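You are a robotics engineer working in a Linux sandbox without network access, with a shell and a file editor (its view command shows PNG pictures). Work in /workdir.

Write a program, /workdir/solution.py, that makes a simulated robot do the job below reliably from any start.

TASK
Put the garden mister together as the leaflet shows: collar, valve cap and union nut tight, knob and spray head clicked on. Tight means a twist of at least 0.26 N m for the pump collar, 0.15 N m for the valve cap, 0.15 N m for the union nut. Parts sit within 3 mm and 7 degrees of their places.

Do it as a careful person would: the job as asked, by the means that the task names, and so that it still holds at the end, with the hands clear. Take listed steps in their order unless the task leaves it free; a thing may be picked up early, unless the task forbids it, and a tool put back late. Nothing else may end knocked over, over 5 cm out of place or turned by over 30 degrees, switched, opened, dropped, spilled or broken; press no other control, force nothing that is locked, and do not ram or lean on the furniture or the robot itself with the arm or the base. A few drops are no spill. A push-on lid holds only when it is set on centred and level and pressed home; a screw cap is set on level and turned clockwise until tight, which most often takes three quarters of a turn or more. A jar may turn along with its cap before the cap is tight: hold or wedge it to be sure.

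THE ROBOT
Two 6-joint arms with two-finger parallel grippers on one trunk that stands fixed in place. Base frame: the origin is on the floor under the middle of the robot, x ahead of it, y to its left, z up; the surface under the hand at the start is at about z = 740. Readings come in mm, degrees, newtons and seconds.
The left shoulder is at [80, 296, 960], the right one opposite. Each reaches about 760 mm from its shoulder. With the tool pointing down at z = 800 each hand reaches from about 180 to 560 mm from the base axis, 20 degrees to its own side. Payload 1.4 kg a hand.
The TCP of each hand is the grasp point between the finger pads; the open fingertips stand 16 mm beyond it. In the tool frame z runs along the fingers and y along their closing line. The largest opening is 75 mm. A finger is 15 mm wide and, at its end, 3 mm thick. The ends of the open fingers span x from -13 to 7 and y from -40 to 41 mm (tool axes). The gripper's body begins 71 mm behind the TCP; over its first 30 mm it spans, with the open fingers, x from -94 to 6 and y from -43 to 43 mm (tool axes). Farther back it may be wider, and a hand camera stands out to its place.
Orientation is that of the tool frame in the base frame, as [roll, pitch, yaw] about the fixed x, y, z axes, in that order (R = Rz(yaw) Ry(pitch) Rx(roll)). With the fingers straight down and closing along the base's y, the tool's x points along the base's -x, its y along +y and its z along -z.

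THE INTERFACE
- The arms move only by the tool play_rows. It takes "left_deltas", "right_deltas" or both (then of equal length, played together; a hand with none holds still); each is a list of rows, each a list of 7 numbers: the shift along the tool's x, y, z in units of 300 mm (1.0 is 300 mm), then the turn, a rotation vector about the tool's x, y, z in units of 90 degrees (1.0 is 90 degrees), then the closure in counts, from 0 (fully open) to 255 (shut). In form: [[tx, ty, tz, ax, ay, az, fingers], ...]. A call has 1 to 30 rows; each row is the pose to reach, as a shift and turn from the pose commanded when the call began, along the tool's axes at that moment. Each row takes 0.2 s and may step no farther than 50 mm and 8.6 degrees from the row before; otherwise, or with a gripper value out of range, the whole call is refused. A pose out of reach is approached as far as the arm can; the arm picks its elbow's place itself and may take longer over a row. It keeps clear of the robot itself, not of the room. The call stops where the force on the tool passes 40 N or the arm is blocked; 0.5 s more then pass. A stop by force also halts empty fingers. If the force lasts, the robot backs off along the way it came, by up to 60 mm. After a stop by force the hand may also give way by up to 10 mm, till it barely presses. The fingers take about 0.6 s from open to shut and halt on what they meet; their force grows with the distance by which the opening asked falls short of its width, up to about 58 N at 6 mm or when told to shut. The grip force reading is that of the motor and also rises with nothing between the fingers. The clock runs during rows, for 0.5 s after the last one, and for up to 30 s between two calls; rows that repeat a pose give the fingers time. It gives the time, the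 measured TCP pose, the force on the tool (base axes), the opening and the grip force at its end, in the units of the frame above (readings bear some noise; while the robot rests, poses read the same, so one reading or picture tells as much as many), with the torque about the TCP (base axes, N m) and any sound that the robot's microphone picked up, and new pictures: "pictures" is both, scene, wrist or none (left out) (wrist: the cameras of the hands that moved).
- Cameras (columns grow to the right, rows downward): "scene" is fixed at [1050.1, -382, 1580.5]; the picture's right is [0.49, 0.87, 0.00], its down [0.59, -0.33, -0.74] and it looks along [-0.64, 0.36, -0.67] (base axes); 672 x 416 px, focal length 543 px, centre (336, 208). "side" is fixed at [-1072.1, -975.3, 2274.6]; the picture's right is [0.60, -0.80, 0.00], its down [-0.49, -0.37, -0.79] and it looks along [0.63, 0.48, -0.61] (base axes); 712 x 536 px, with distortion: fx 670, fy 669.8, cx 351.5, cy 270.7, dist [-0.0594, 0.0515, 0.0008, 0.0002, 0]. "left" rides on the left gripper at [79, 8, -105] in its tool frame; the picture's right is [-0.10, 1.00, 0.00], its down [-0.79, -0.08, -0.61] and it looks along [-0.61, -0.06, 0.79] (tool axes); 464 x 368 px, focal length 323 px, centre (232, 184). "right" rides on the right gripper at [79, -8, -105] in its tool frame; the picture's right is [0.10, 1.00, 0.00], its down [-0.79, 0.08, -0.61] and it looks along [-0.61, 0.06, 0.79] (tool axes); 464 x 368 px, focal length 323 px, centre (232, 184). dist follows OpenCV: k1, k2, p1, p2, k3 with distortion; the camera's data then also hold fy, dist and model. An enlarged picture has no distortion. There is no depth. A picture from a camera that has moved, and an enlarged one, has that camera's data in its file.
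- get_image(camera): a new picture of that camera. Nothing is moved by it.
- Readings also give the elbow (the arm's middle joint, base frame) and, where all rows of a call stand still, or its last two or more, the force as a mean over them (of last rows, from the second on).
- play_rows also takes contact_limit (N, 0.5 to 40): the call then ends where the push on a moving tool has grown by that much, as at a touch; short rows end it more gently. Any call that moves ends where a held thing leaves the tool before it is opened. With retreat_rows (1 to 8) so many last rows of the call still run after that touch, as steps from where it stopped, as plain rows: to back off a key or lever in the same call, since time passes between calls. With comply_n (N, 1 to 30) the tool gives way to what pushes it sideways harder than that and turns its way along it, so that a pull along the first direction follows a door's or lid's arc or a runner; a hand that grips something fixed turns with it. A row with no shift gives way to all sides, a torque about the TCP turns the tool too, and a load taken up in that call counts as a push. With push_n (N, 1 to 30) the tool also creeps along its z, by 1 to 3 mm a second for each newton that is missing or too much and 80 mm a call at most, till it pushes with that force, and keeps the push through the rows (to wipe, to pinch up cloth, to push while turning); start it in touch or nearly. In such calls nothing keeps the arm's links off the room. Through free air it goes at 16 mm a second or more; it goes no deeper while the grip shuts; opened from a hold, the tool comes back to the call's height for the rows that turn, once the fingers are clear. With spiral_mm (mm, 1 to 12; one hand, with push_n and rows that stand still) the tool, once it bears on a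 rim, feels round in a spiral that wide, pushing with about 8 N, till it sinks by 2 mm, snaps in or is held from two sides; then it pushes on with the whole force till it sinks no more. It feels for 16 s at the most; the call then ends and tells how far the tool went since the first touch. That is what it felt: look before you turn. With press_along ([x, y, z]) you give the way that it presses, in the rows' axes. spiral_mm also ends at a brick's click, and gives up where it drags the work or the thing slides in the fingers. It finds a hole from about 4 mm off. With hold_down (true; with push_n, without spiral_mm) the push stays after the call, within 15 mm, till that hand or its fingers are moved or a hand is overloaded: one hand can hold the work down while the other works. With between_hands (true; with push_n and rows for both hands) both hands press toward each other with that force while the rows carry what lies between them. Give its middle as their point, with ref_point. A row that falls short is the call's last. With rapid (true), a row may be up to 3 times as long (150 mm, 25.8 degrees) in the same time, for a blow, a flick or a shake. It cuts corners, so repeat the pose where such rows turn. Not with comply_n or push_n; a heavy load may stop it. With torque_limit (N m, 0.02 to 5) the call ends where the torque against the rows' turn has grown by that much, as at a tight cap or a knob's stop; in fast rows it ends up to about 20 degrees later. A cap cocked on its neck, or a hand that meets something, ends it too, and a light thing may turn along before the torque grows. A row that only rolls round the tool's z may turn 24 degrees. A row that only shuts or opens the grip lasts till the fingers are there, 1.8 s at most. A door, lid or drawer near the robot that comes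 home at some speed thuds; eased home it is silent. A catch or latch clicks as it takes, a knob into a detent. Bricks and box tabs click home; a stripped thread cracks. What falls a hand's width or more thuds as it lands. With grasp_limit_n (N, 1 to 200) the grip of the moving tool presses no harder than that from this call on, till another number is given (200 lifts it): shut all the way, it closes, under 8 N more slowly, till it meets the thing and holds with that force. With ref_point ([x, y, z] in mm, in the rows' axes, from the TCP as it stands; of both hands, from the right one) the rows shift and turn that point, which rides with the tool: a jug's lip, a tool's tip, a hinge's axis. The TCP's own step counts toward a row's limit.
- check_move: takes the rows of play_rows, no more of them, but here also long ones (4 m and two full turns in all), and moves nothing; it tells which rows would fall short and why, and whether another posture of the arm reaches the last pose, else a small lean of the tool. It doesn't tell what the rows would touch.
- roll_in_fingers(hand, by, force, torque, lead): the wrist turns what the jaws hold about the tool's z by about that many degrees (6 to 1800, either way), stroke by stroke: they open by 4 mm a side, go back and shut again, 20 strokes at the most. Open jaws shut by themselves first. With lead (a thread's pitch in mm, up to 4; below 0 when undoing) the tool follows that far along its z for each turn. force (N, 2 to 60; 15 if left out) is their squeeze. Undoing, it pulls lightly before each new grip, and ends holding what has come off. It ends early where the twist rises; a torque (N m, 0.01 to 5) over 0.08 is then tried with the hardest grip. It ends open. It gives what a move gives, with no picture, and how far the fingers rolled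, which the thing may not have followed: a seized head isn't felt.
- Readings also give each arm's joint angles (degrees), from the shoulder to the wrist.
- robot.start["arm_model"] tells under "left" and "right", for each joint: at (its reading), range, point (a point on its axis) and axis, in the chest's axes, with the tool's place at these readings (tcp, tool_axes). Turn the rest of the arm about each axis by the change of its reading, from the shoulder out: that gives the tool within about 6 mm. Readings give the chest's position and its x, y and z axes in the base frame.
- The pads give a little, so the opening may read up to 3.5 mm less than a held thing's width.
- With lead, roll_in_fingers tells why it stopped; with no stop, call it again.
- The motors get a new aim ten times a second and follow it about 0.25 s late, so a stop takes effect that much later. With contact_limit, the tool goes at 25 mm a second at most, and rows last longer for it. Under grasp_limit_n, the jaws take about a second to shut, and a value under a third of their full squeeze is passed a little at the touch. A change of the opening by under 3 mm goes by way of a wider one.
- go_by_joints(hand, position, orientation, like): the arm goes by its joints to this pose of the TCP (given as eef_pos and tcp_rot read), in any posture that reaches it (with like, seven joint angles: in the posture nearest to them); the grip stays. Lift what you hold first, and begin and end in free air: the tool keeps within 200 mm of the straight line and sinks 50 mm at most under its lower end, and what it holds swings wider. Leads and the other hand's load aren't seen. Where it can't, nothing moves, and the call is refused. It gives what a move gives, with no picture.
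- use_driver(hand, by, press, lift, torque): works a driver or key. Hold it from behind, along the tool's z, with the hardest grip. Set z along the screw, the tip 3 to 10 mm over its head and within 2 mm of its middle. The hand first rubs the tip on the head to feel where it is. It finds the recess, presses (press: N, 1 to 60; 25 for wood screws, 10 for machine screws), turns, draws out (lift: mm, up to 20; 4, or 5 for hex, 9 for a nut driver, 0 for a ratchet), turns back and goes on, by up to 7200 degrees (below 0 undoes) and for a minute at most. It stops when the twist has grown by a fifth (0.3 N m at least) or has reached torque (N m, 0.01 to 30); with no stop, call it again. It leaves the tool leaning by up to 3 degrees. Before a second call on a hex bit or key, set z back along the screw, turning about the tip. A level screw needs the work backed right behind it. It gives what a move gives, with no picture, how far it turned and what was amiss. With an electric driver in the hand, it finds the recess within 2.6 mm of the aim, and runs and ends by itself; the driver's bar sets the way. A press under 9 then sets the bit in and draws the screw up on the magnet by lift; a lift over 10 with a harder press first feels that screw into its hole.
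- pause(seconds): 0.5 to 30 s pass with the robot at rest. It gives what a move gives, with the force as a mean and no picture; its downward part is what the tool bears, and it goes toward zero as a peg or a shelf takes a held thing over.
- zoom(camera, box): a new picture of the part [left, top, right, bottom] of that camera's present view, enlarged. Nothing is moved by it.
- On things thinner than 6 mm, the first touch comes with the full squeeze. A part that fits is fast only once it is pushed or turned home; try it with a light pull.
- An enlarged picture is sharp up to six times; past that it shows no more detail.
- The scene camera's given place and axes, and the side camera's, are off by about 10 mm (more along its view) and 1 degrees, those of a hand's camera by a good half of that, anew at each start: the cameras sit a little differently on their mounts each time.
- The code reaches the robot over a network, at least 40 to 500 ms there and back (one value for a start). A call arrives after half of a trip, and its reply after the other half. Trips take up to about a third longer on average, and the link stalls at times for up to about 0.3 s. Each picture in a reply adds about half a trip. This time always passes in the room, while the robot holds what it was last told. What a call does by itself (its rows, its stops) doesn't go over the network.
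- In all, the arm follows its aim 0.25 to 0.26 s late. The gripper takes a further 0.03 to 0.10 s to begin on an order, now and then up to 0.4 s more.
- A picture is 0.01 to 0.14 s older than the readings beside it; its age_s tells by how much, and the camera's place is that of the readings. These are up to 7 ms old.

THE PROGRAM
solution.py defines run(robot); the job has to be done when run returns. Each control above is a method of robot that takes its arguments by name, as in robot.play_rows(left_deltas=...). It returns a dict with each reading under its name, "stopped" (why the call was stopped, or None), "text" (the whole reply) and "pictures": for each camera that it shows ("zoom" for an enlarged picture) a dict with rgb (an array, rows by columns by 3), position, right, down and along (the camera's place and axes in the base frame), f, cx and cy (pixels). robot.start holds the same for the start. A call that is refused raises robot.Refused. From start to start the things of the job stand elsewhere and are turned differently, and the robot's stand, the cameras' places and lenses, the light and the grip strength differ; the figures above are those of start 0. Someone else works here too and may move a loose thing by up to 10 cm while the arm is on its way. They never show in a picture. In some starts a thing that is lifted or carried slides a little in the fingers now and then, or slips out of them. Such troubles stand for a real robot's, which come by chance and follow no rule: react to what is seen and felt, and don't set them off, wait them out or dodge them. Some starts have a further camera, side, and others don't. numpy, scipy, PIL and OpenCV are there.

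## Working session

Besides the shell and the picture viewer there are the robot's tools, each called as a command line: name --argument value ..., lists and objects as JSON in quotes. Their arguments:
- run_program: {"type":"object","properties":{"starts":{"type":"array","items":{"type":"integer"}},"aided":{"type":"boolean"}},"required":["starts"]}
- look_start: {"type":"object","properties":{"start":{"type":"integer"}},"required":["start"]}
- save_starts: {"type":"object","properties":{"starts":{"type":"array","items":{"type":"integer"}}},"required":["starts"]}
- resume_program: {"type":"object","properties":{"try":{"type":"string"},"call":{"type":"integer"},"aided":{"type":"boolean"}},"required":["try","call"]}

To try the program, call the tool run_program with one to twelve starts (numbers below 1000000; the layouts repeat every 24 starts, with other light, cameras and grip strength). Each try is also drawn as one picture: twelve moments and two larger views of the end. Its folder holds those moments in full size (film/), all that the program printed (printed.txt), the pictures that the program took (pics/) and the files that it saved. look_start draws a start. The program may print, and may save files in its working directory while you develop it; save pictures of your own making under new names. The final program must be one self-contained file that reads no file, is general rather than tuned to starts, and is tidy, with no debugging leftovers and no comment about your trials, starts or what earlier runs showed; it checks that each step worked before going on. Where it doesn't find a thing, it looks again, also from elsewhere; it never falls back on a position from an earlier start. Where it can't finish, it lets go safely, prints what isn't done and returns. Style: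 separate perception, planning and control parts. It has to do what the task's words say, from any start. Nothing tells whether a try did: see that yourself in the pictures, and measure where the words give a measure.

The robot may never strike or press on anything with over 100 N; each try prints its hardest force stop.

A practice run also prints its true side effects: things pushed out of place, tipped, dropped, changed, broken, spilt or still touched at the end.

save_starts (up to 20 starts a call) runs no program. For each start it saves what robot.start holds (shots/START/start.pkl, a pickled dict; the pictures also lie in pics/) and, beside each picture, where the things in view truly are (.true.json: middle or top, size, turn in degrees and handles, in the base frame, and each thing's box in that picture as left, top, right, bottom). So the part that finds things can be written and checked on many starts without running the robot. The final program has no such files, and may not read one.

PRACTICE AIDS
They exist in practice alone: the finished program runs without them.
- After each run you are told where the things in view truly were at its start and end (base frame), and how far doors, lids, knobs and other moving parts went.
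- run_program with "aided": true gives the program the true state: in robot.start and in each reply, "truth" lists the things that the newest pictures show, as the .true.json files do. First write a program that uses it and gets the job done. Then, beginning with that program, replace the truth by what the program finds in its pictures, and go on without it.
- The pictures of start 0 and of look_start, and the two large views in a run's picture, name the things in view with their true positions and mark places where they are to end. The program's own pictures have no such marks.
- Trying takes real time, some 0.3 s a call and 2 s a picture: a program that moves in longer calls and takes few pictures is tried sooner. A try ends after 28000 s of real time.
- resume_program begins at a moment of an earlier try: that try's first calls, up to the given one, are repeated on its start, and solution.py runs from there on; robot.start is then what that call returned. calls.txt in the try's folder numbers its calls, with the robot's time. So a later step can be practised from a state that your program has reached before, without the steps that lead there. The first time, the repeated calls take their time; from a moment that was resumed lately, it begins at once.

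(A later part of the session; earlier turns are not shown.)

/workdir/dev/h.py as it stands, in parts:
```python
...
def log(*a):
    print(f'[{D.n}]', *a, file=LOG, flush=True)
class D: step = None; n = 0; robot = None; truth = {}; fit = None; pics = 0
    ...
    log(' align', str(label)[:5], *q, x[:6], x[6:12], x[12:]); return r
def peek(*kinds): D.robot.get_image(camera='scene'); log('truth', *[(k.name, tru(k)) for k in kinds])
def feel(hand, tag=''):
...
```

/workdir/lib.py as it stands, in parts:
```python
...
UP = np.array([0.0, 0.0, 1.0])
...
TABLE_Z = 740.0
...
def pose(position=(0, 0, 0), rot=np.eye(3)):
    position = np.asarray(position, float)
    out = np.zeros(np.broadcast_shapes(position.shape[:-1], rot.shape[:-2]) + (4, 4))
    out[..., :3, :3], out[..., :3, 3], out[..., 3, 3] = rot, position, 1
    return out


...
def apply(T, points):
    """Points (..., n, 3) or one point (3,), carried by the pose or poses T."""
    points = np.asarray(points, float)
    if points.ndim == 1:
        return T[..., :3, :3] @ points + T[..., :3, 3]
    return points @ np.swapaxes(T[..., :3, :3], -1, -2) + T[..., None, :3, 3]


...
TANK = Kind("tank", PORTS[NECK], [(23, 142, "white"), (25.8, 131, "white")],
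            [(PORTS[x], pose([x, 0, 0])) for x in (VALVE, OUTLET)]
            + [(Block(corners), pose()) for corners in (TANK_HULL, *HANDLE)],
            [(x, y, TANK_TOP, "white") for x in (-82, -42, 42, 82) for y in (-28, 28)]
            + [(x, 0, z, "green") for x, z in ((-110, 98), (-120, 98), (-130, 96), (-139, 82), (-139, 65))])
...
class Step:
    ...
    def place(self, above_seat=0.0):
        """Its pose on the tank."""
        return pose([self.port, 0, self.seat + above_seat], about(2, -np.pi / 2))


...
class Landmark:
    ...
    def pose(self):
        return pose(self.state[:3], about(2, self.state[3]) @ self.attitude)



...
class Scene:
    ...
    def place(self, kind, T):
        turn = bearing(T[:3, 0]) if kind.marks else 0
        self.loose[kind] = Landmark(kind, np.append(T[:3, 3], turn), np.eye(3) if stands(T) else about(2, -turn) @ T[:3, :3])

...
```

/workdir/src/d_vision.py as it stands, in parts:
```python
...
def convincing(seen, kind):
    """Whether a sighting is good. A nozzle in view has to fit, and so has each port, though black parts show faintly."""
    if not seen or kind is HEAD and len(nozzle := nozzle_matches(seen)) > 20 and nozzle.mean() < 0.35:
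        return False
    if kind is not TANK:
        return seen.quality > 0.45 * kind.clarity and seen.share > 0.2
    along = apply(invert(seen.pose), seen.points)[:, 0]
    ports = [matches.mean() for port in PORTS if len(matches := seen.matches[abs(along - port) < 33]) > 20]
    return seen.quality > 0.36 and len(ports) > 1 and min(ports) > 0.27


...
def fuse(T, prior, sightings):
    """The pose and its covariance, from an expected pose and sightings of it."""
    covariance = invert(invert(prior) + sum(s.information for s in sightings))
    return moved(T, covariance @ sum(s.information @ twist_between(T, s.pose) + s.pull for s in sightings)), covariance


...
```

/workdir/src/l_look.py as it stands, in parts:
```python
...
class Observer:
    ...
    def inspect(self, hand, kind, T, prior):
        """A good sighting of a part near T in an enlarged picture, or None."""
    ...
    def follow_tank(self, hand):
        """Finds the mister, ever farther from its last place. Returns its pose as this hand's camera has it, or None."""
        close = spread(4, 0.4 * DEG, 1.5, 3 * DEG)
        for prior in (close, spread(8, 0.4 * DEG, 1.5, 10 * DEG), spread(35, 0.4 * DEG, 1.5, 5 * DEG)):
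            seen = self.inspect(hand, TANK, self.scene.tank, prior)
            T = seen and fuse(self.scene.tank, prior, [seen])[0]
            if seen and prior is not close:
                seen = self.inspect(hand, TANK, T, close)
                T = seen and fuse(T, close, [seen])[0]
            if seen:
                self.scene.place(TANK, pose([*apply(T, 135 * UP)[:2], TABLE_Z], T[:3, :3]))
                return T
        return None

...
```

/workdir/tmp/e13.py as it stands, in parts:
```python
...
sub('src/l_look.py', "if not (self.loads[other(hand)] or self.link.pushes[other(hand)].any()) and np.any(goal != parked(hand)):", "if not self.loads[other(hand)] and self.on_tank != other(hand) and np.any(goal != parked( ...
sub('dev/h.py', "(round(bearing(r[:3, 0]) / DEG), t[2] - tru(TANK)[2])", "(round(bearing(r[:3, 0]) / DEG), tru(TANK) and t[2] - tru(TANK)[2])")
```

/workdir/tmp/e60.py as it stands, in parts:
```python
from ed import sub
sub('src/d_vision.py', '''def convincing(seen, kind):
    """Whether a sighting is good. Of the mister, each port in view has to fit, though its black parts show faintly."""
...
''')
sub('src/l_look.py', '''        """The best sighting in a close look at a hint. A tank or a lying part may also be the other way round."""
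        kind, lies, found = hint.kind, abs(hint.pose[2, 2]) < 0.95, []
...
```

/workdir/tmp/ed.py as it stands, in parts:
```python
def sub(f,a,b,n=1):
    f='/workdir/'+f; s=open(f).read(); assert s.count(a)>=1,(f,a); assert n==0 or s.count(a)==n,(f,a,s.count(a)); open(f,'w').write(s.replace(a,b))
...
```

View /workdir/tmp/v.png

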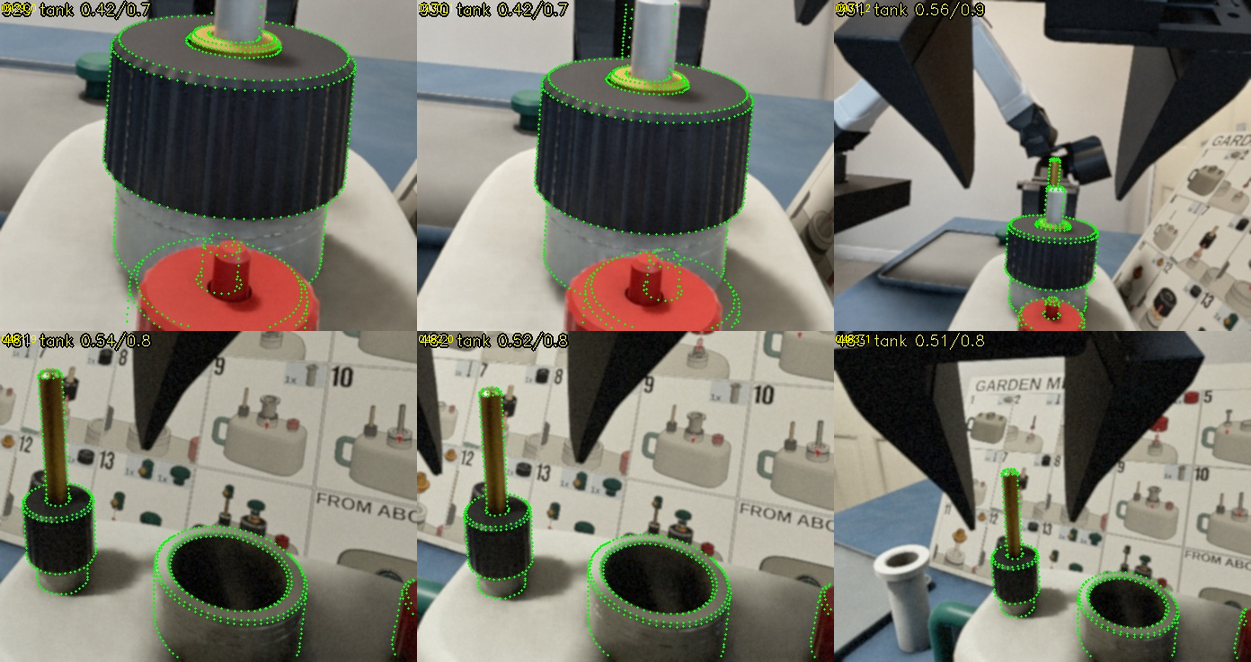

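```bash
cd /workdir/tmp; cat > e61.py <<'EOF'
from ed import sub
sub('src/d_vision.py', '''A nozzle in view has to fit, and so has each port, though black parts show faintly."""''',
 '''A nozzle in view has to fit, and of the mister at least two ports."""''')
sub('src/d_vision.py', '''    return seen.quality > 0.36 and len(ports) > 1 and min(ports) > 0.27
''', '''    return seen.quality > 0.36 and sum(match > 0.27 for match in ports) > 1
''')
sub('src/l_look.py', '''            seen = self.inspect(hand, TANK, self.scene.tank, prior)
            T = seen and fuse(self.scene.tank, prior, [seen])[0]
            if seen and prior is not close:
                seen = self.inspect(hand, TANK, T, close)
                T = seen and fuse(T, close, [seen])[0]
            if seen:
                self.scene.place(TANK, pose([*apply(T, 135 * UP)[:2], TABLE_Z], T[:3, :3]))
                return T
''', '''            if seen := self.inspect(hand, TANK, self.scene.tank, prior):
                T = fuse(self.scene.tank, prior, [seen])[0]
                if prior is not close and (closer := self.inspect(hand, TANK, T, close)):
                    T = fuse(T, close, [closer])[0]
                elif prior is not close and seen.quality < 0.5:
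                    continue
                self.scene.place(TANK, pose([*apply(T, 135 * UP)[:2], TABLE_Z], T[:3, :3]))
                return T
''')
sub('dev/h.py', "def peek(*kinds): D.robot.get_image(camera='scene'); log(", "def peek(*kinds): D.truth and D.robot.get_image(camera='scene'); log(")
EOF
python3 e61.py; cd ..; cat src/k_control.py src/h_grasp.py
```

```text
# ======================================================================================
# Control: the link to the robot
# ======================================================================================


def read_pose(reply, hand):
    return pose(reply[f"{hand}_eef_pos"], Rotation.from_euler("xyz", reply[f"{hand}_tcp_rot"], degrees=True).as_matrix())


def eased(count):
    """Fractions of a way that start and end gently."""
    t = np.arange(1, count + 1) / count
    return 0.5 * t + 0.5 * t * t * (3 - 2 * t)


class Link:
    """Moves the arms in true poses and hands back pictures as views.

    `aims` are the joint angles at which the arms would come to rest in free air, and `pushes` the forces that the
    commands add to them by way of the joints' softness.
    """

    def __init__(self, robot, scene):
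        self.robot, self.scene, self.arms, self.reply = robot, scene, scene.arms, robot.start
        self.closure = dict.fromkeys(HANDS, 0.0)
        self.first_pictures = {hand: self.reply["pictures"][hand] for hand in HANDS}
        self.given_mount = {h: invert(read_pose(self.reply, h)) @ camera_pose(self.first_pictures[h]) for h in HANDS}
        self.aims = {hand: self.joints(hand) for hand in HANDS}
        self.pushes = {hand: np.zeros(3) for hand in HANDS}
        self.clicks = 0

    def joints(self, hand):
        return inverse(hand, read_pose(self.reply, hand))

    def tool(self, hand):
        return self.arms[hand].tool(self.joints(hand))

    def aim(self, hand):
        return self.arms[hand].tool(self.aims[hand])

    def opening(self, hand):
        return self.reply[f"{hand}_width"]

    def force(self, hand):
        return np.array(self.reply[f"{hand}_force"])

    def twist(self, hand, centre):
        """The torque with which the hand turns something clockwise about the vertical through a point."""
        return self.reply[f"{hand}_wrist_torque"][2] + np.cross(self.tool(hand)[:3, 3] - centre, self.force(hand))[2] / 1000

    @property
    def crowded(self):
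        """Whether the last move ended because the robot found the arms too near each other."""
        return "other arm" in self.reply["text"]

    def play(self, paths, new_pushes=None, **options):
        """Plays joint paths of equal length and goes over to new pushes on the way; both are given by hand.

        Returns whether they ran to their end.
        """
        tracks = {}
        for hand, path in paths.items():
            pushes = np.linspace(self.pushes[hand], (new_pushes or self.pushes).get(hand), max(len(path), 2))
            tracks[hand] = np.hstack([np.vstack([self.aims[hand], path]), np.vstack([pushes, pushes[-1]])[:len(path) + 1]])
        while True:
            commands = {hand: forward(hand, bent(hand, track[:, :6], track[:, 6:])) for hand, track in tracks.items()}
            steps = np.concatenate([twist_between(poses[:-1], poses[1:]) for poses in commands.values()])
            if (np.linalg.norm(steps.reshape(-1, 2, 3), axis=-1) < [45, 8 * DEG]).all():
                break
            tracks = {hand: np.insert(t, range(1, len(t)), (t[:-1] + t[1:]) / 2, 0) for hand, t in tracks.items()}
        for first in range(0, len(steps) // len(paths), 30):
            rows = {}
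            for hand, poses in commands.items():
                moves = invert(poses[first]) @ poses[first + 1:first + 31]
                rows[f"{hand}_deltas"] = np.column_stack([moves[:, :3, 3] / 300, rotation_vector(moves[:, :3, :3]) / (90 * DEG),
                                                          np.full(len(moves), self.closure[hand])]).tolist()
            self.reply = self.robot.play_rows(**rows, pictures="none", **options)
            self.clicks += bool(re.search("heard:.*(snap|click)", self.reply["text"]))
            self.scene.arm_margin += 8 * self.crowded
            cut_short = self.reply["stopped"] or "out of reach" in self.reply["text"]
            for hand, track in tracks.items():
                self.aims[hand], self.pushes[hand] = (self.joints(hand), np.zeros(3)) if cut_short else np.split(
                    track[:first + 31][-1], [6])
            if cut_short:
                return False
        return True

    def relax(self, hand):
        """Takes the arm to be at rest where it is."""
        self.aims[hand], self.pushes[hand] = self.joints(hand), np.zeros(3)

    def stay(self, hand, rows=2, push=None, **options):
        return self.play({hand: np.tile(self.aims[hand], (rows, 1))}, None if push is None else {hand: push}, **options)

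    def let_up(self, hand):
        """Takes the strain off an arm, if there is any, and leaves it where it is."""
        shift, turn = distance(self.tool(hand), self.aim(hand))
        if self.pushes[hand].any() or shift > 2.5 or turn > 1.5 * DEG:
            self.play({hand: np.linspace(self.aims[hand], self.joints(hand), 5)[1:]}, {hand: np.zeros(3)})

    def push_for(self, hand, force):
        """The push that should make a tool in touch bear straight down with that force, going by what it feels now."""
        return self.pushes[hand] + 0.5 * (self.force(hand) - force * UP)

    def press(self, hand, force):
        """Bears straight down on what the tool touches. Returns whether the tool found a hold."""
        for push in range(5):
            if not self.stay(hand, 3 if push else 5, push=self.push_for(hand, force) if push else -force * UP):
                return False
            if distance(self.tool(hand), self.aim(hand))[0] > 12:
                self.let_up(hand)
                return False
            if np.linalg.norm(self.force(hand) - force * UP) < 3:
                break
        return True

    def swing(self, routes, **options):
        """Goes by the joints through the stops of each hand's route."""
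        paths = {}
        for hand, stops in routes.items():
            stops = np.array([self.aims[hand], *stops])
            fine = np.concatenate([np.linspace(a, b, 20) for a, b in zip(stops[:-1], stops[1:])])
            poses = forward(hand, fine)
            steps = twist_between(poses[:-1], poses[1:])
            effort = np.maximum(np.linalg.norm(steps[:, :3], axis=1) / 30, np.linalg.norm(steps[:, 3:], axis=1) / (5.5 * DEG))
            paths[hand] = fine, np.append(0, np.cumsum(np.maximum(effort, abs(np.diff(fine, axis=0)).max(1) / (6 * DEG))))
        fractions = np.append(eased(int(max(effort[-1] for _, effort in paths.values())) + 2), 1)
        return self.play({hand: np.column_stack([np.interp(fractions * effort[-1], effort, column) for column in fine.T])
                          for hand, (fine, effort) in paths.items()}, **options)

    def slide(self, hand, goal, step=15.0, **options):
        """Goes to a pose in a straight line, by about `step` mm a row."""
        shift, turn = distance(self.aim(hand), goal)
        count = int(max(shift / step, turn / (4 * DEG))) + 1
        return self.play({hand: self.arms[hand].joints(blend(self.aim(hand), goal, np.append(eased(count), 1)))}, **options)

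    def circle(self, hand, centre, angle, sink=0.0, new_pushes=None, **options):
        """Turns the tool about the vertical through a point. A hand that only gets a new push holds still."""
        start, fractions = self.aim(hand), np.append(eased(int(abs(angle) / (6 * DEG)) + 1), 1)
        poses = np.array([shifted(turned(start, t * angle * UP, centre), -t * sink * UP) for t in fractions])
        paths = {h: np.tile(self.aims[h], (len(poses), 1)) for h in new_pushes or ()}
        return self.play({**paths, hand: self.arms[hand].joints(poses)}, new_pushes, **options)

    def reach(self, hand, goal, step=15.0, tolerance=0.9, corrections=3):
        """Slides to a pose in free air and takes up what the soft joints fall short of it."""
        for correction in range(corrections + 1):
            shift, turn = distance(self.tool(hand), goal)
            if shift + 60 * turn < tolerance:
                break
            if correction:
                self.aims[hand] = self.joints(hand)
            if not self.slide(hand, goal, step):
                raise Trouble(f"the {hand} arm was stopped")

    def set_opening(self, hand, opening):
        """The opening for the rows that follow."""
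        self.closure[hand] = float(255 * (1 - np.clip(opening / FULL_OPENING, 0, 1)))

    def wanted_opening(self, hand):
        return FULL_OPENING * (1 - self.closure[hand] / 255)

    def grip(self, hand, opening, **options):
        self.set_opening(hand, opening)
        self.stay(hand, **options)
        return self.opening(hand)

    def as_view(self, hand, picture):
        arm = self.arms[hand]
        joints = inverse(hand, camera_pose(picture) @ invert(self.given_mount[hand]))
        hands = [hand_body(h, self.opening(h), arm.tool(joints) if h == hand else self.tool(h)) for h in HANDS]
        return View(picture, hand, joints, arm.tool(joints) @ arm.mount, hands)

    def view(self, hand):
        return self.as_view(hand, self.robot.get_image(camera=hand)["pictures"][hand])

    def closeup(self, hand, points, margin):
        """An enlarged view of some points and `margin` mm around them, or None if they are out of sight."""
        lens = self.first_pictures[hand]
        local = apply(invert(self.tool(hand) @ self.arms[hand].mount), points)
        pixels = [lens["cx"], lens["cy"]] + lens["f"] * local[:, :2] / np.maximum(local[:, 2:], 1)
        pad = margin * lens["f"] / max(local[:, 2].min(), 50)
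        low, high = np.maximum(pixels.min(0) - pad, 0), np.minimum(pixels.max(0) + pad, PICTURE_SIZE)
        if (high - low < 8).any():
            return None
        size = PICTURE_SIZE * np.clip(((high - low) / PICTURE_SIZE).max(), 1 / 5.9, 0.99)
        corner = np.clip((low + high - size) / 2, 0, PICTURE_SIZE - size)
        reply = self.robot.zoom(camera=hand, box=np.append(corner, corner + size).tolist())
        return self.as_view(hand, reply["pictures"]["zoom"])


# ======================================================================================
# Planning: grasps, screwing strokes and viewpoints
# ======================================================================================
# A hand takes a part across its axis. Its tilt to that axis stays the same from pick to place; its yaw is free.

FINGERTIP = np.array([[7.0, 0, 16.3], [-4.0, 0, 16.3]])
TILTS = np.arange(0, 61, 5) * DEG
YAWS = np.arange(-175, 180, 5) * DEG
BACK_OFF = 70.0
PINNING_FORCE, SCREWING_FORCE = 15.0, 4.0
HANDLE_BAR, HANDLE_WIDTH = np.array([-136.0, 0, 62]), 16.0


def grasp_poses(foot, low, yaws, tilt, aside=0.0):
    """Tool poses whose fingers reach down to `low` above a part's foot, with its axis `aside` along the closing line."""
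    R = hand_rotation(yaws, tilt)
    drop = -((FINGERTIP - PINCH) @ hand_rotation(0.0, tilt)[2]).min()
    return pose(foot + (low + drop) * UP - R @ (PINCH + [0, aside, 0]), R)


def backed(T, way=BACK_OFF):
    return T @ pose([0, 0, -way])


def stack_top(scene, step):
    """The height of the highest thing at a step's port."""
    return scene.top_ring(step.port)[0, 2] - 0.5


def hovering_height(scene, step):
    """The height above the floor at which a part's foot is clear of the mister."""
    return TABLE_Z + stack_top(scene, step) + 25


def ease(room, solids, paths, least_gap=1.5, stretch=False):
    """How well each path of tool poses (n, k, 4, 4) can be followed: 0 at best, minus infinity if not at all."""
    arm = room.arms[solids.hand]
    slack, scores = arm.slack(paths, stretch).min(1), np.full(len(paths), -np.inf)
    for i in np.flatnonzero((slack > 1 * DEG) & (solids.lowest(paths).min(1) > TRAY_Z + least_gap)):
        joints = arm.joints(paths[i])
        gap = room.clearance(solids, joints[0]).min()
        gap = min(gap, room.clearance(solids, joints[1:]).min(initial=30)) if gap > least_gap else gap
        if gap > least_gap:
            scores[i] = -4 * ramp(gap, 9, 0) ** 2 - 2 * ramp(slack[i], 25 * DEG, 0) ** 2 - 0.3 * joints[0, 4] ** 2
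    return scores


@dataclass
class Holding:
    """How a hand keeps the tank from turning: it grips the handle, or its shut fingers pin the top down.

    The tool's pose is given in the tank's axes.
    """

    hand: str
    tool: np.ndarray
    grips: bool
    score: float

    @property
    def opening(self):
        return 2.2 * HANDLE_WIDTH if self.grips else 0

    def way(self, tank):
        """Tool poses by which the hand comes and goes, the nearest first."""
        if self.grips:
            return np.array([backed(tank @ self.tool, way) for way in (0, 20, 50)])
        return shifted(tank @ self.tool, np.outer([6, 20, 50], UP))


@dataclass
class Stroke:
    """A sweep of one hand, clockwise from one yaw to another, while the other hand holds the tank."""

    hand: str
    tilt: float
    first_yaw: float
    last_yaw: float
    holding: Holding
    score: float


def can_press(arm, tools, force):
    aims = bent(arm.hand, arm.joints(tools), -force * UP)
    return (np.minimum(aims - JOINT_LOW, JOINT_HIGH - aims).min(-1) > 3 * DEG) & (arm.slack(tools) > 4 * DEG)


def holding_choices(step):
    """Yields groups of tool poses in the tank's axes, whether they grip, and how surely they hold.

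    Fingers on the top hold well on that side of a port which turns towards them; elsewhere they have only friction.
    """
    for middle in (-80, -55, -30, 0, 30, 55, 80):
        R = hand_rotation((middle + np.arange(-10, 11, 5)[:, None]) * DEG, np.arange(35, 81, 5) * DEG).reshape(-1, 3, 3)
        yield pose(HANDLE_BAR - 7 * R[:, :, 2], R), True, -(middle / 80) ** 2
    for port, across in product({VALVE, OUTLET} - {step.port}, (-27, 27)):
        spot = np.array([1.06 * port, across, TANK_TOP])
        tools = np.concatenate([grasp_poses(spot, 0, YAWS[::2], tilt) for tilt in TILTS[2:]])
        yield tools, False, -0.6 if across * port < 0 else -1.0 if step.port else -6.0


def plan_holdings(scene, step, hand):
    """From each group of choices, the holding that leaves most room for the other arm."""
    arm, room, port = scene.arms[hand], Room(scene), apply(scene.tank, step.place()[:3, 3])
    others_way = np.linspace(port + 60 * UP, (port + arm_base(other(hand))) / 2 + 220 * UP, 6)
    for choices, grips, score in holding_choices(step):
        tools = scene.tank @ choices
        points = np.concatenate([apply(tools, solids_of(hand, 0).corners[32:]), skeleton(hand, arm.joints(tools))[:, 1:]], 1)
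        roominess = -np.log(np.mean(np.linalg.norm(points[:, :, None] - others_way, axis=-1) ** -6.0, (1, 2))) / 6
        scores = np.where(can_press(arm, tools, 0 if grips else PINNING_FORCE), roominess + 0.2 * np.arcsin(-tools[:, 2, 2]), -np.inf)
        for i in np.argsort(-scores)[:np.isfinite(scores).sum()]:
            holding = Holding(hand, choices[i], grips, score)
            if np.isfinite(ease(room, solids_of(hand, holding.opening), holding.way(scene.tank)[None], 4)):
                yield holding
                break


def plan_stroke(scene, step):
    """The best sweep with which to screw a part down, or None."""
    options = []
    for hand in HANDS:
        arm, solids = scene.arms[hand], solids_of(hand, min(step.width + 12, FULL_OPENING))
        for holding in plan_holdings(scene, step, other(hand)):
            helper = scene.arms[holding.hand]
            room = Room(scene, [step.kind], arm_cloud(helper, helper.joints(scene.tank @ holding.tool), holding.grips * HANDLE_WIDTH), 4)
            for tilt in TILTS:
                at_best = holding.score - tilt / (40 * DEG)
                if options and max(stroke.score for stroke in options) > at_best:
                    break
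                tools = grasp_poses(apply(scene.tank, step.place()[:3, 3]), step.low, YAWS, tilt)
                scores = ease(room, solids, np.stack([tools, backed(tools, 20), backed(tools)], 1), 3)
                scores[~can_press(arm, tools, SCREWING_FORCE)] = -np.inf
                for i in np.flatnonzero(np.isfinite(scores)):
                    for j in range(max(i - 24, 0), i - 3):
                        score = at_best + 0.5 * scores[j:i + 1].min() - 120 * DEG / (YAWS[i] - YAWS[j]) + 1
                        options += [Stroke(hand, tilt, YAWS[i], YAWS[j], holding, score)] * bool(np.isfinite(score))
    return max(options, key=lambda stroke: stroke.score, default=None)


def plan_viewpoint(room, hand, spot, features, screens, other_eye=None):
    """Joint angles from which a hand's camera sees the features near a spot well, and across the other camera's view."""
    arm = room.arms[hand]
    yaw, tilt, right, down, reach = (a.ravel() for a in np.meshgrid(
        YAWS[::2], np.arange(0, 60, 12) * DEG, (-0.45, 0, 0.45), (-0.38, -0.22), (210, 260, 320, 400)))
    R = hand_rotation(yaw, tilt)
    rays = np.einsum("nij,nj->ni", R @ arm.mount[:3, :3], unit(np.stack([right, down, np.ones_like(right)], -1)))
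    eyes = spot - reach[:, None] * rays
    tools = pose(eyes - R @ arm.mount[:3, 3], R)
    information = (np.eye(3) - rays[:, None] * rays[..., None]) / (reach[:, None, None] + 200) ** 2 + 1e-7 * np.eye(3)
    if other_eye is not None:
        information += (np.eye(3) - np.outer(*[unit(spot - other_eye)] * 2)) / 350 ** 2
    scores = -np.log(np.trace(invert(information), axis1=1, axis2=2)) / 2 - 1.5 * (np.arcsin(-rays[:, 2]) - 33 * DEG) ** 2
    scores[arm.slack(tools) < 6 * DEG] = -np.inf
    solids, best = solids_of(hand, 3), (-np.inf, None)
    for i in np.argsort(-scores):
        if scores[i] <= best[0]:
            break
        hidden = [np.mean([body.blocks(eyes[i], points) for body in screens], 0).astype(bool).mean() for points in features]
        score = scores[i] + 1.2 * np.log(1.02 - np.array(hidden)).mean() - 0.03
        if score > best[0] and room.clearance(solids, arm.joints(tools[i]))[0] > 15:
            best = score, arm.joints(tools[i])
    return best[1]
```

```bash
cd /workdir; cat src/i_carry.py src/g_room.py; head -40 src/a_geometry.py; cat build.sh
```

```text
# ======================================================================================
# Planning: how to carry a part to the mister, if need be by way of the table
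# ======================================================================================

SPINS = pose(np.zeros((len(YAWS), 3)), about(2, YAWS))
PUTTING_SPOTS = box(np.arange(320, 621, 20), np.arange(-480, 481, 20), (0,))


@dataclass(eq=False)
class Hold:
    """A way to have a part between the fingers: tool poses in the part's axes, all around it."""

    hand: str
    tools: np.ndarray
    width: float
    tilt: int = 0  # of the fingers to the part's axis, in degrees


@lru_cache(maxsize=None)
def holds_across(step, rest_deg, height, width):
    """Holds with a level closing line, at that far from the foot of a part that rests at some tilt."""
    T = step.kind.tilted(rest_deg * DEG)
    point = apply(T, height * UP)
    return [Hold(hand, SPINS @ invert(T) @ grasp_poses(point, max(-5, 0.6 - point[2]), yaw, lean * DEG, aside), width,
                 (lean + side * rest_deg + 180) % 360 - 180)
            for lean in range(-30 if rest_deg else 0, 76, 5) for yaw, side in ((0, 1), (np.pi, -1))[:1 + (0 < rest_deg < 170)]
            for hand in HANDS for aside in {step.wall, -step.wall}]


def sections(step):
    """Heights and widths at which a part can be taken just to be moved."""
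    points, top = step.kind.shape.surface(1.5), step.kind.height
    heights = [] if step.wall else np.linspace(4, top - 6, min(int(top / 5), 8))
    return [(step.low + 5, step.width)] + [(z, 2 * points[abs(points[:, 2] - z) < 3.5, 0].max()) for z in heights]


@dataclass
class Taking:
    """How to take a loose part, and whether it can go to the mister in that grip."""

    hand: str
    tool: np.ndarray  # in the part's axes
    width: float
    opening: float
    score: float
    final: bool


@dataclass
class Load:
    """A part in a hand."""

    kind: Kind
    grip: np.ndarray  # its pose in the tool's axes
    width: float
    final: bool
    slid: bool = False


@dataclass
class Raking:
    """Shut fingers that bear on the far rim of a part and draw it nearer."""

    hand: str
    tool: np.ndarray  # in the part's axes
    pull: np.ndarray
    score: float


def lifting_height(scene, step, T):
    """How far a part at T has to rise to come free of its socket or of the mister."""
    if scene.floor(T[:3, 3]) > TRAY_Z:
        return hovering_height(scene, step) - T[2, 3] + step.kind.clearing(tilt_of(T), 0)
    return 45 if step.kind is TUBE else 30


class CarryPlanner:
    """Scores are given for each of a hold's tool poses."""

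    def __init__(self, scene, step):
        self.scene, self.step, self.kind, self.room = scene, step, step.kind, Room(scene, without=[step.kind])
        self.seat = scene.tank @ step.place(step.set_on + step.drop)
        self.footprints = cKDTree(self.room.points[:, :2])
        self.mister_scores = {}

    def on_mister(self, hold, least_gap=1.5):
        if hold not in self.mister_scores:
            tools, rise = self.seat @ hold.tools, (hovering_height(self.scene, self.step) - self.seat[2, 3]) * UP
            paths = np.stack([tools, shifted(tools, rise / 2), shifted(tools, rise), backed(tools, 20), backed(tools)], 1)
            self.mister_scores[hold] = ease(self.room, solids_of(hold.hand, hold.width + 9), paths, least_gap)
        return self.mister_scores[hold]

    def on_table(self, hold, T, opening, wanted=True):
        tools, solids = T @ hold.tools, solids_of(hold.hand, opening)
        lift = shifted(tools, lifting_height(self.scene, self.step, T) * UP)
        paths = np.stack([tools, backed(tools, 15), backed(tools, 40), backed(tools), lift], 1)
        scores = np.full(len(tools), -np.inf)
        clear = wanted & (solids.fingertips(tools) > T[2, 3] - self.kind.clearing(tilt_of(T), 0) - 0.8)
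        if clear.any():
            scores[clear] = ease(self.room, solids, paths[clear], stretch=True)
        return scores

    def fits(self, hold, opening, index):
        """Whether the open fingers pass the part and the closing ones meet it only where they should. A nozzle may be nudged."""
        points = apply(invert(hold.tools[index]), self.kind.cloud)
        wide = points[abs(points[:, 1]) > hold.width / 2 + (np.inf if self.step.wall else 3.5 if self.kind.marks else 1.2)]
        return solids_of(hold.hand, opening).gap(points) > 1 and solids_of(hold.hand, 0).gap(wide * [1, 0, 1] + [0, 1, 0]) > 2.5

    def takings(self, hold, T, onward):
        """The openings with which a part at T can be taken, each with its scores, which add to those of the way onward."""
        for room, cost in ((16, 0), (9, 0.7)):
            opening = min(hold.width + room, FULL_OPENING)
            scores = self.on_table(hold, T, opening, np.isfinite(onward)) - cost
            for i in np.flatnonzero(np.isfinite(scores)):
                scores[i] = scores[i] if self.fits(hold, opening, i) else -np.inf
            if np.isfinite(scores).any():
                yield opening, scores + onward
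                if scores.max() > -0.7:
                    return

    def best_taking(self, T, places, final):
        """The nearer a hold is to one from above, the better it serves on the mister or to set a fallen part upright."""
        rest_deg, best = 0 if stands(T) else round(tilt_of(T) / DEG), None
        holds = [(abs(hold.tilt - 15) / (30 if final else 8) if rest_deg else hold.tilt / 30 + 0.3 * (place != places[0]), hold)
                 for place in places for hold in holds_across(self.step, rest_deg, *place) if not final or abs(hold.tilt - 5) < 86]
        for cost, hold in sorted(holds, key=lambda pair: pair[0]):
            if best and best.score > -cost:
                break
            onward = self.on_mister(hold) - cost if final else np.array([-cost])
            if onward.max() <= (best.score if best else -np.inf):
                continue
            for opening, scores in self.takings(hold, T, onward if self.kind.marks else onward.max()):
                if scores.max() > (best.score if best else -np.inf):
                    best = Taking(hold.hand, hold.tools[scores.argmax()], hold.width, opening, scores.max(), final)
        return best

    def direct(self, T):
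        """The best way to take a part at T that also serves on the mister, or None. A lying spray head is taken below its nozzle."""
        return self.best_taking(T, [(5 if self.kind is HEAD and not stands(T) else self.step.low + 5, self.step.width)], True)

    def anyhow(self, T):
        """The best way to take a part at T at all, or None."""
        return self.best_taking(T, sections(self.step), False)

    def raking(self, T):
        """The best way to draw a part nearer that no hand can take, or None. The hand lies on its side to reach farther."""
        points, options = apply(T, self.kind.shape.surface(1.5)), []
        for hand in HANDS:
            for aside in np.array([0, 15, -15, 30, -30]) * DEG:
                yaw = bearing(points.mean(0) - arm_base(hand)) + aside
                out = heading(yaw)
                free = [self.footprints.query((points[::9] - way * out)[:, :2])[0].min() > 3 for way in range(10, 71, 10)]
                way = 10 * (free + [False]).index(False)
                rim = points[(points @ (UP + 0.35 * out)).argmax()]
                for short, lean, side in product(np.arange(0, self.kind.radius, 5), range(44, 77, 3), (-1, 1)) if way > 10 else ():
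                    R = hand_rotation(yaw, lean * DEG) @ about(2, side * np.pi / 2)
                    tool = pose(rim - short * out - R @ [0, -3.9 * np.sign(R[2, 1]), 11], R)
                    options.append(Raking(hand, tool, -way * out, way / 15 - short / 2 - lean / 10 - 3 * abs(aside)))
        for raking in options:
            ends = np.array([raking.tool, shifted(raking.tool, raking.pull)])
            path = np.concatenate([ends, shifted(ends, 15 * UP), [backed(shifted(ends[0], 15 * UP))]])
            raking.score += 0.3 * ease(self.room, solids_of(raking.hand, 0), path[None], stretch=True)[0]
        best = max(options, key=lambda raking: raking.score, default=None)
        return replace(best, tool=invert(T) @ best.tool) if best and np.isfinite(best.score) else None

    def placing(self, hand, load):
        """The pose on the mister to which a held part is best brought, or None."""
        hold = Hold(hand, (SPINS if not self.kind.marks else pose()[None]) @ invert(load.grip), load.width)
        scores = self.on_mister(hold, -1)
        return self.seat @ hold.tools[scores.argmax()] @ load.grip if np.isfinite(scores).any() else None

    def spots(self, hand):
        """Free places on the table: a few in easy reach of that hand and of both, and more from all over."""
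        spots = PUTTING_SPOTS[self.scene.overhang(PUTTING_SPOTS) < -15 - self.kind.radius]
        free = self.footprints.query(spots[:, :2])[0] - self.kind.radius
        spots, room = spots[free >= 14], np.minimum(free[free >= 14], 70)
        reaches = {h: np.linalg.norm((spots - arm_base(h))[:, :2], axis=1) for h in HANDS}
        handy = list({(room - 0.3 * np.max([abs(reaches[h] - reach) for h in hands], 0)).argmax() for hands, reach in (
            ([hand], 470), ([hand], 570), (HANDS, 470), ([hand], 370), (HANDS, 570), ([hand], 630))})
        more = []
        for i in np.argsort(-room, kind="stable"):
            if reaches[hand][i] < 660 and np.linalg.norm(spots[handy + more] - spots[i], axis=1).min() > 45:
                more.append(i)
        return [[pose(spot + self.scene.floor(spot) * UP) for spot in spots[chosen]] for chosen in (handy, more)]

    def releases(self, hand, load, opening):
        """For each way to rest, the nearest attitude in which the hand can let the part go: (cost, attitude, rest)."""
        kind, solids, spin, found = self.kind, solids_of(hand, opening), np.pi / 2 - bearing(load.grip[1]), {}
        for tilt in sorted(filter(kind.surely_settles, range(-179, 181)), key=lambda tilt: abs(abs(tilt) - kind.settles(tilt))):
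            attitude, rest = kind.tilted(tilt * DEG, spin), np.sign(tilt) * kind.settles(tilt)
            tool = attitude @ invert(load.grip)
            if rest not in found and solids.lowest(tool) > 2 and solids.fingertips(tool) > -0.7:
                found[rest] = abs(tilt - rest) / 6 + abs(rest) / 10, attitude, kind.tilted(rest * DEG, spin)
        return found.values()

    def settings(self, hand, load, spots):
        """Yields ways to put a held part down at some spots: (score, pose when let go, pose at rest)."""
        opening = min(load.width + 12, FULL_OPENING)
        for (cost, attitude, rest), spot in product(self.releases(hand, load, opening), spots):
            scores = self.on_table(Hold(hand, SPINS @ attitude @ invert(load.grip), load.width), spot, opening)
            while np.isfinite(scores).any():
                i = scores.argmax()
                place = spot @ SPINS[i]
                if self.footprints.query(apply(place @ rest, self.kind.cloud)[:, :2])[0].min() > 8:
                    yield scores[i] - cost, place @ attitude, place @ rest
                scores[abs(wrap(YAWS - YAWS[i])) < (np.inf if stands(rest) and not self.kind.marks else 28 * DEG)] = -np.inf

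    def putting_down(self, hand, load):
        """The pose on the table in which a held part is best let go for a new grip, or None."""
        best_total, best, dead_end = -np.inf, None, -50
        for spots in self.spots(hand):
            for score, release, rest in sorted(self.settings(hand, load, spots), key=lambda setting: -setting[0])[:24]:
                if score - 1.5 > best_total:
                    onward = self.direct(rest)
                    total = score + (onward.score if onward else dead_end)
                    best_total, best = (total, release) if total > best_total else (best_total, best)
            if best_total > dead_end:
                break
        return best


def plan_taking(scene, step, choosy):
    """A taking or raking for a loose part, or None. If choosy, a part is rather put down once than carried awkwardly."""
    planner, T = CarryPlanner(scene, step), scene.loose[step.kind].pose
    direct = planner.direct(T)
    if direct and (direct.score > -4.5 or not choosy or not step.kind.surely_settles(0)):
        return direct
    relay = planner.anyhow(T)
    return relay if relay and (not direct or relay.score > direct.score + 2.5) else direct or planner.raking(T)


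# ======================================================================================
# Planning: clearance and routes
# ======================================================================================

LINK_RADIUS = 45.0
TRUNK = np.concatenate([box([x], np.arange(-450, 451, 15), np.arange(low, high, 15)) for x, low, high in
                        ((162, TABLE_Z, 905), (125, 905, 1020))])
SOCKETS = ((100, 70, 10, 31), (10, 70, 10, 11), (-20, -46, 13, 11))  # x, y, radius and height, on the tray of the dip tube


class Solids:
    """A hand, with what it holds, as convex pieces in the tool frame. The fingertips may come closest to things."""

    def __init__(self, hand, opening, load=None):
        pieces = hand_pieces(hand, opening)
        margins = [0, 0, 2, 2] + [5] * (len(pieces) - 4)
        if load is not None:
            pieces, margins = pieces + [load], margins + [0]
        blocks = [Block(piece, margin) for piece, margin in zip(pieces, margins)]
        self.hand, self.corners = hand, np.concatenate(pieces)
        self.drops = np.repeat(margins, [len(piece) for piece in pieces]) + np.where(np.arange(len(self.corners)) < 16, -30, 0)
        self.planes = np.concatenate([block.planes for block in blocks])
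        self.starts = np.cumsum([0] + [len(block.planes) for block in blocks[:-1]])
        self.bounds = self.corners.min(0) - 40, self.corners.max(0) + 40

    def lowest(self, T):
        """How low the hand reaches at tool poses, leaving its fingertips aside."""
        return (apply(T, self.corners)[..., 2] - self.drops).min(-1)

    def fingertips(self, T):
        return apply(T, self.corners[:16])[..., 2].min(-1)

    def gap(self, points):
        points = points[((points > self.bounds[0]) & (points < self.bounds[1])).all(1)]
        if not len(points):
            return np.inf
        return np.maximum.reduceat(points @ self.planes[:, :3].T + self.planes[:, 3], self.starts, axis=1).min()


solids_of = lru_cache(maxsize=100)(Solids)


def load_corners(kind, grip):
    """Corners of a prism around a held part, in the tool frame."""
    ring = 1.08 * kind.radius * heading(np.arange(8) * np.pi / 4)
    return apply(grip, np.concatenate([ring, ring + kind.height * UP, [m[:3] for m in kind.marks] or ring]))


@lru_cache(maxsize=None)
def hand_cloud(hand, opening):
    pieces = hand_pieces(hand, opening)
    return np.concatenate(pieces + [thinned(np.concatenate([Block(piece).surface(10) for piece in pieces]), 14)])


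def arm_cloud(arm, q, opening):
    """Points all over an arm and its hand."""
    bones = skeleton(arm.hand, q)
    balls = np.concatenate([np.linspace(a, b, 8) for a, b in zip(bones[:-1], bones[1:])])
    around = LINK_RADIUS * unit(box(*[(-1, 1e-3, 1)] * 3))
    return np.concatenate([(balls[:, None] + around).reshape(-1, 3), apply(arm.tool(q), hand_cloud(arm.hand, round(opening)))])


def furniture_cloud(scene):
    points = [TRUNK]
    outline = box((-0.5, 0.5), (-0.5, 0.5), (0,))[[0, 1, 3, 2, 0]]
    for tray in scene.trays:
        for inset, z in ((0, TRAY_RIM_Z), (8, TRAY_RIM_Z), (0, TRAY_Z + 3), (8, TRAY_Z + 3)):
            corners = outline * np.append(TRAY_SIZE - inset, 0) + (z - TABLE_Z) * UP
            points += [apply(tray, np.linspace(a, b, 80)) for a, b in zip(corners[:-1], corners[1:])]
    if scene.leaflet is not None:
        points.append(apply(scene.leaflet, thinned(LEAFLET.surface(8), 12)))
    for x, y, radius, height in SOCKETS:
        points.append(apply(scene.socket_tray, Lathe((radius, 0), (radius, height), (4, height)).surface(5) + [x, y, 4]))
    return np.concatenate(points)


class Room:
    """What an arm has to keep clear of: the table, the things on it, and points of the other arm."""

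    def __init__(self, scene, without=(), other_arm=np.zeros((0, 3)), arm_margin=None):
        parts = [apply(T, kind.cloud) for kind, T in scene.poses().items() if kind not in without]
        self.scene, self.arms, self.other_arm, self.arm_margin = scene, scene.arms, other_arm, arm_margin or scene.arm_margin
        self.points = np.concatenate([furniture_cloud(scene)] + parts)
        self.tall = self.points[(self.points[:, 2] > 800) & (self.points[:, 0] > 170)][::3]

    def clearance(self, solids, joints):
        """The least gap, up to 30 mm, at each of some joint angles."""
        joints = np.atleast_2d(joints)
        poses, gaps = self.arms[solids.hand].tool(joints), []
        for T, bones in zip(poses, skeleton(solids.hand, joints)):
            local, gap = invert(T), solids.lowest(T) - TRAY_Z
            for points, tall, margin in ((self.points, self.tall, 0), (self.other_arm, self.other_arm, self.arm_margin)):
                gap = min(gap, solids.gap(apply(local, points)) - margin)
                for a, b in zip(bones[1:-1], bones[2:]) if len(tall) else ():
                    nearest = a + np.clip((tall - a) @ (b - a) / ((b - a) @ (b - a)), 0, 1)[:, None] * (b - a)
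                    gap = min(gap, np.sqrt(((tall - nearest) ** 2).sum(1).min()) - LINK_RADIUS - margin)
            gaps.append(min(gap, 30))
        return np.array(gaps)


def stance(hand, azimuth, reach, height, turn=0, tilt=15):
    """A tool pose given about the arm's base, in degrees that count towards the arm's own side."""
    side = outward(hand) * DEG
    position = arm_base(hand) * [1, 1, 0] + reach * heading(azimuth * side) + height * UP
    return pose(position, hand_rotation((azimuth + turn) * side, tilt * DEG))


def parked(hand):
    return inverse(hand, stance(hand, 35, 280, 1040))


def plan_route(room, solids, start, goal, loaded):
    """Stops on a way by the joints. The gap it keeps grows with the distance from either end.

    A load is carried over the table and no higher than need be.
    """
    arm = room.arms[solids.hand]
    ends, end_gaps = arm.tool(np.array([start, goal]))[:, :3, 3], room.clearance(solids, [start, goal])

    def free(stops):
        for a, b in zip(stops[:-1], stops[1:]):
            joints = np.linspace(a, b, int(abs(b - a).max() / (1.5 * DEG)) + 2)
            away = np.linalg.norm(arm.tool(joints)[:, None, :3, 3] - ends, axis=-1)
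            needed = np.minimum((np.minimum(end_gaps, 8) + 0.15 * away).min(1), 18) - 1.5
            if any((room.clearance(solids, joints[k::4]) < needed[k::4]).any() for k in range(min(4, len(joints)))):
                return False
        return True

    def raised(q, fraction):
        return q + fraction * (inverse(solids.hand, stance(solids.hand, 0, 300, 1090)) - q) * [0, 1, 1, 1, 1, 0]

    def lifted(q, height):
        T = shifted(arm.tool(q), height * UP)
        return [arm.joints(T)] if height and arm.slack(T, stretch=True) > 0 else []

    def detour(stops):
        joints = np.concatenate([np.linspace(a, b, 10) for a, b in zip([start, *stops], [*stops, goal])])
        points = arm.tool(joints)[:, :3, 3]
        return (np.linalg.norm(np.diff(joints, axis=0), axis=1).sum() / DEG + points[:, 2].max()
                + 5 * np.maximum(room.scene.overhang(points) + 20, 0).max())

    rng, climb = np.random.default_rng(0), ends[1, 2] - ends[0, 2]
    routes = [[]] + [lifted(start, max(climb, 0) + a) + lifted(goal, max(-climb, 0) + b)
                     for a, b in ((0, 0), (40, 0), (0, 40), (40, 40), (90, 90))]
    routes += [[raised(start, a), raised(goal, b)] for a, b in sorted(
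        ((a, b) for a in (0, 0.2, 0.4, 0.7, 1) for b in (0, 0.2, 0.4, 0.7, 1) if a + b), key=sum)]
    routes += [[np.clip(raised(q, rng.random()) + rng.normal(0, 12 * DEG, 6), JOINT_LOW + 0.1, JOINT_HIGH - 0.1)
                for q in (start, goal)] for _ in range(80)]
    if loaded:
        routes += [[np.clip(raised(start + t * (goal - start), 0.4 * rng.random()) + rng.normal(0, 9 * DEG, 6), JOINT_LOW + 0.1,
                            JOINT_HIGH - 0.1) for t in (0.2, 0.8)] for _ in range(120)]
        routes.sort(key=detour)
    for stops in routes:
        if free([start, *stops, goal]):
            return [*stops, goal]
    raise Trouble("there is no free way for the arm")


"""Assembles the garden mister with two arms and their hand cameras.

Lengths are in mm and angles in radians unless a name says otherwise. A pose is a 4 x 4 matrix.
The file runs from models (parts, arms) over perception and planning to control and the job itself.
"""
import re
from copy import copy
from dataclasses import dataclass, field, replace
from functools import cached_property, lru_cache
from itertools import product

import cv2
import numpy as np
from scipy.linalg import block_diag
from scipy.spatial import ConvexHull, cKDTree
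from scipy.spatial.transform import Rotation

# ======================================================================================
# Geometry
# ======================================================================================

DEG = np.pi / 180
UP = np.array([0.0, 0.0, 1.0])
HANDS = ("left", "right")
TABLE_Z = 740.0
TRAY_Z = 744.0


class Trouble(Exception):
    """A step did not work out."""


def unit(v):
    return v / np.linalg.norm(v, axis=-1, keepdims=True)


def wrap(angle):
    return (angle + np.pi) % (2 * np.pi) - np.pi


#!/bin/bash
# usage: build.sh [dev files appended]
cd /workdir; cat src/*.py > lib.py; cat lib.py "$@" > solution.py; python3 -m py_compile solution.py
```

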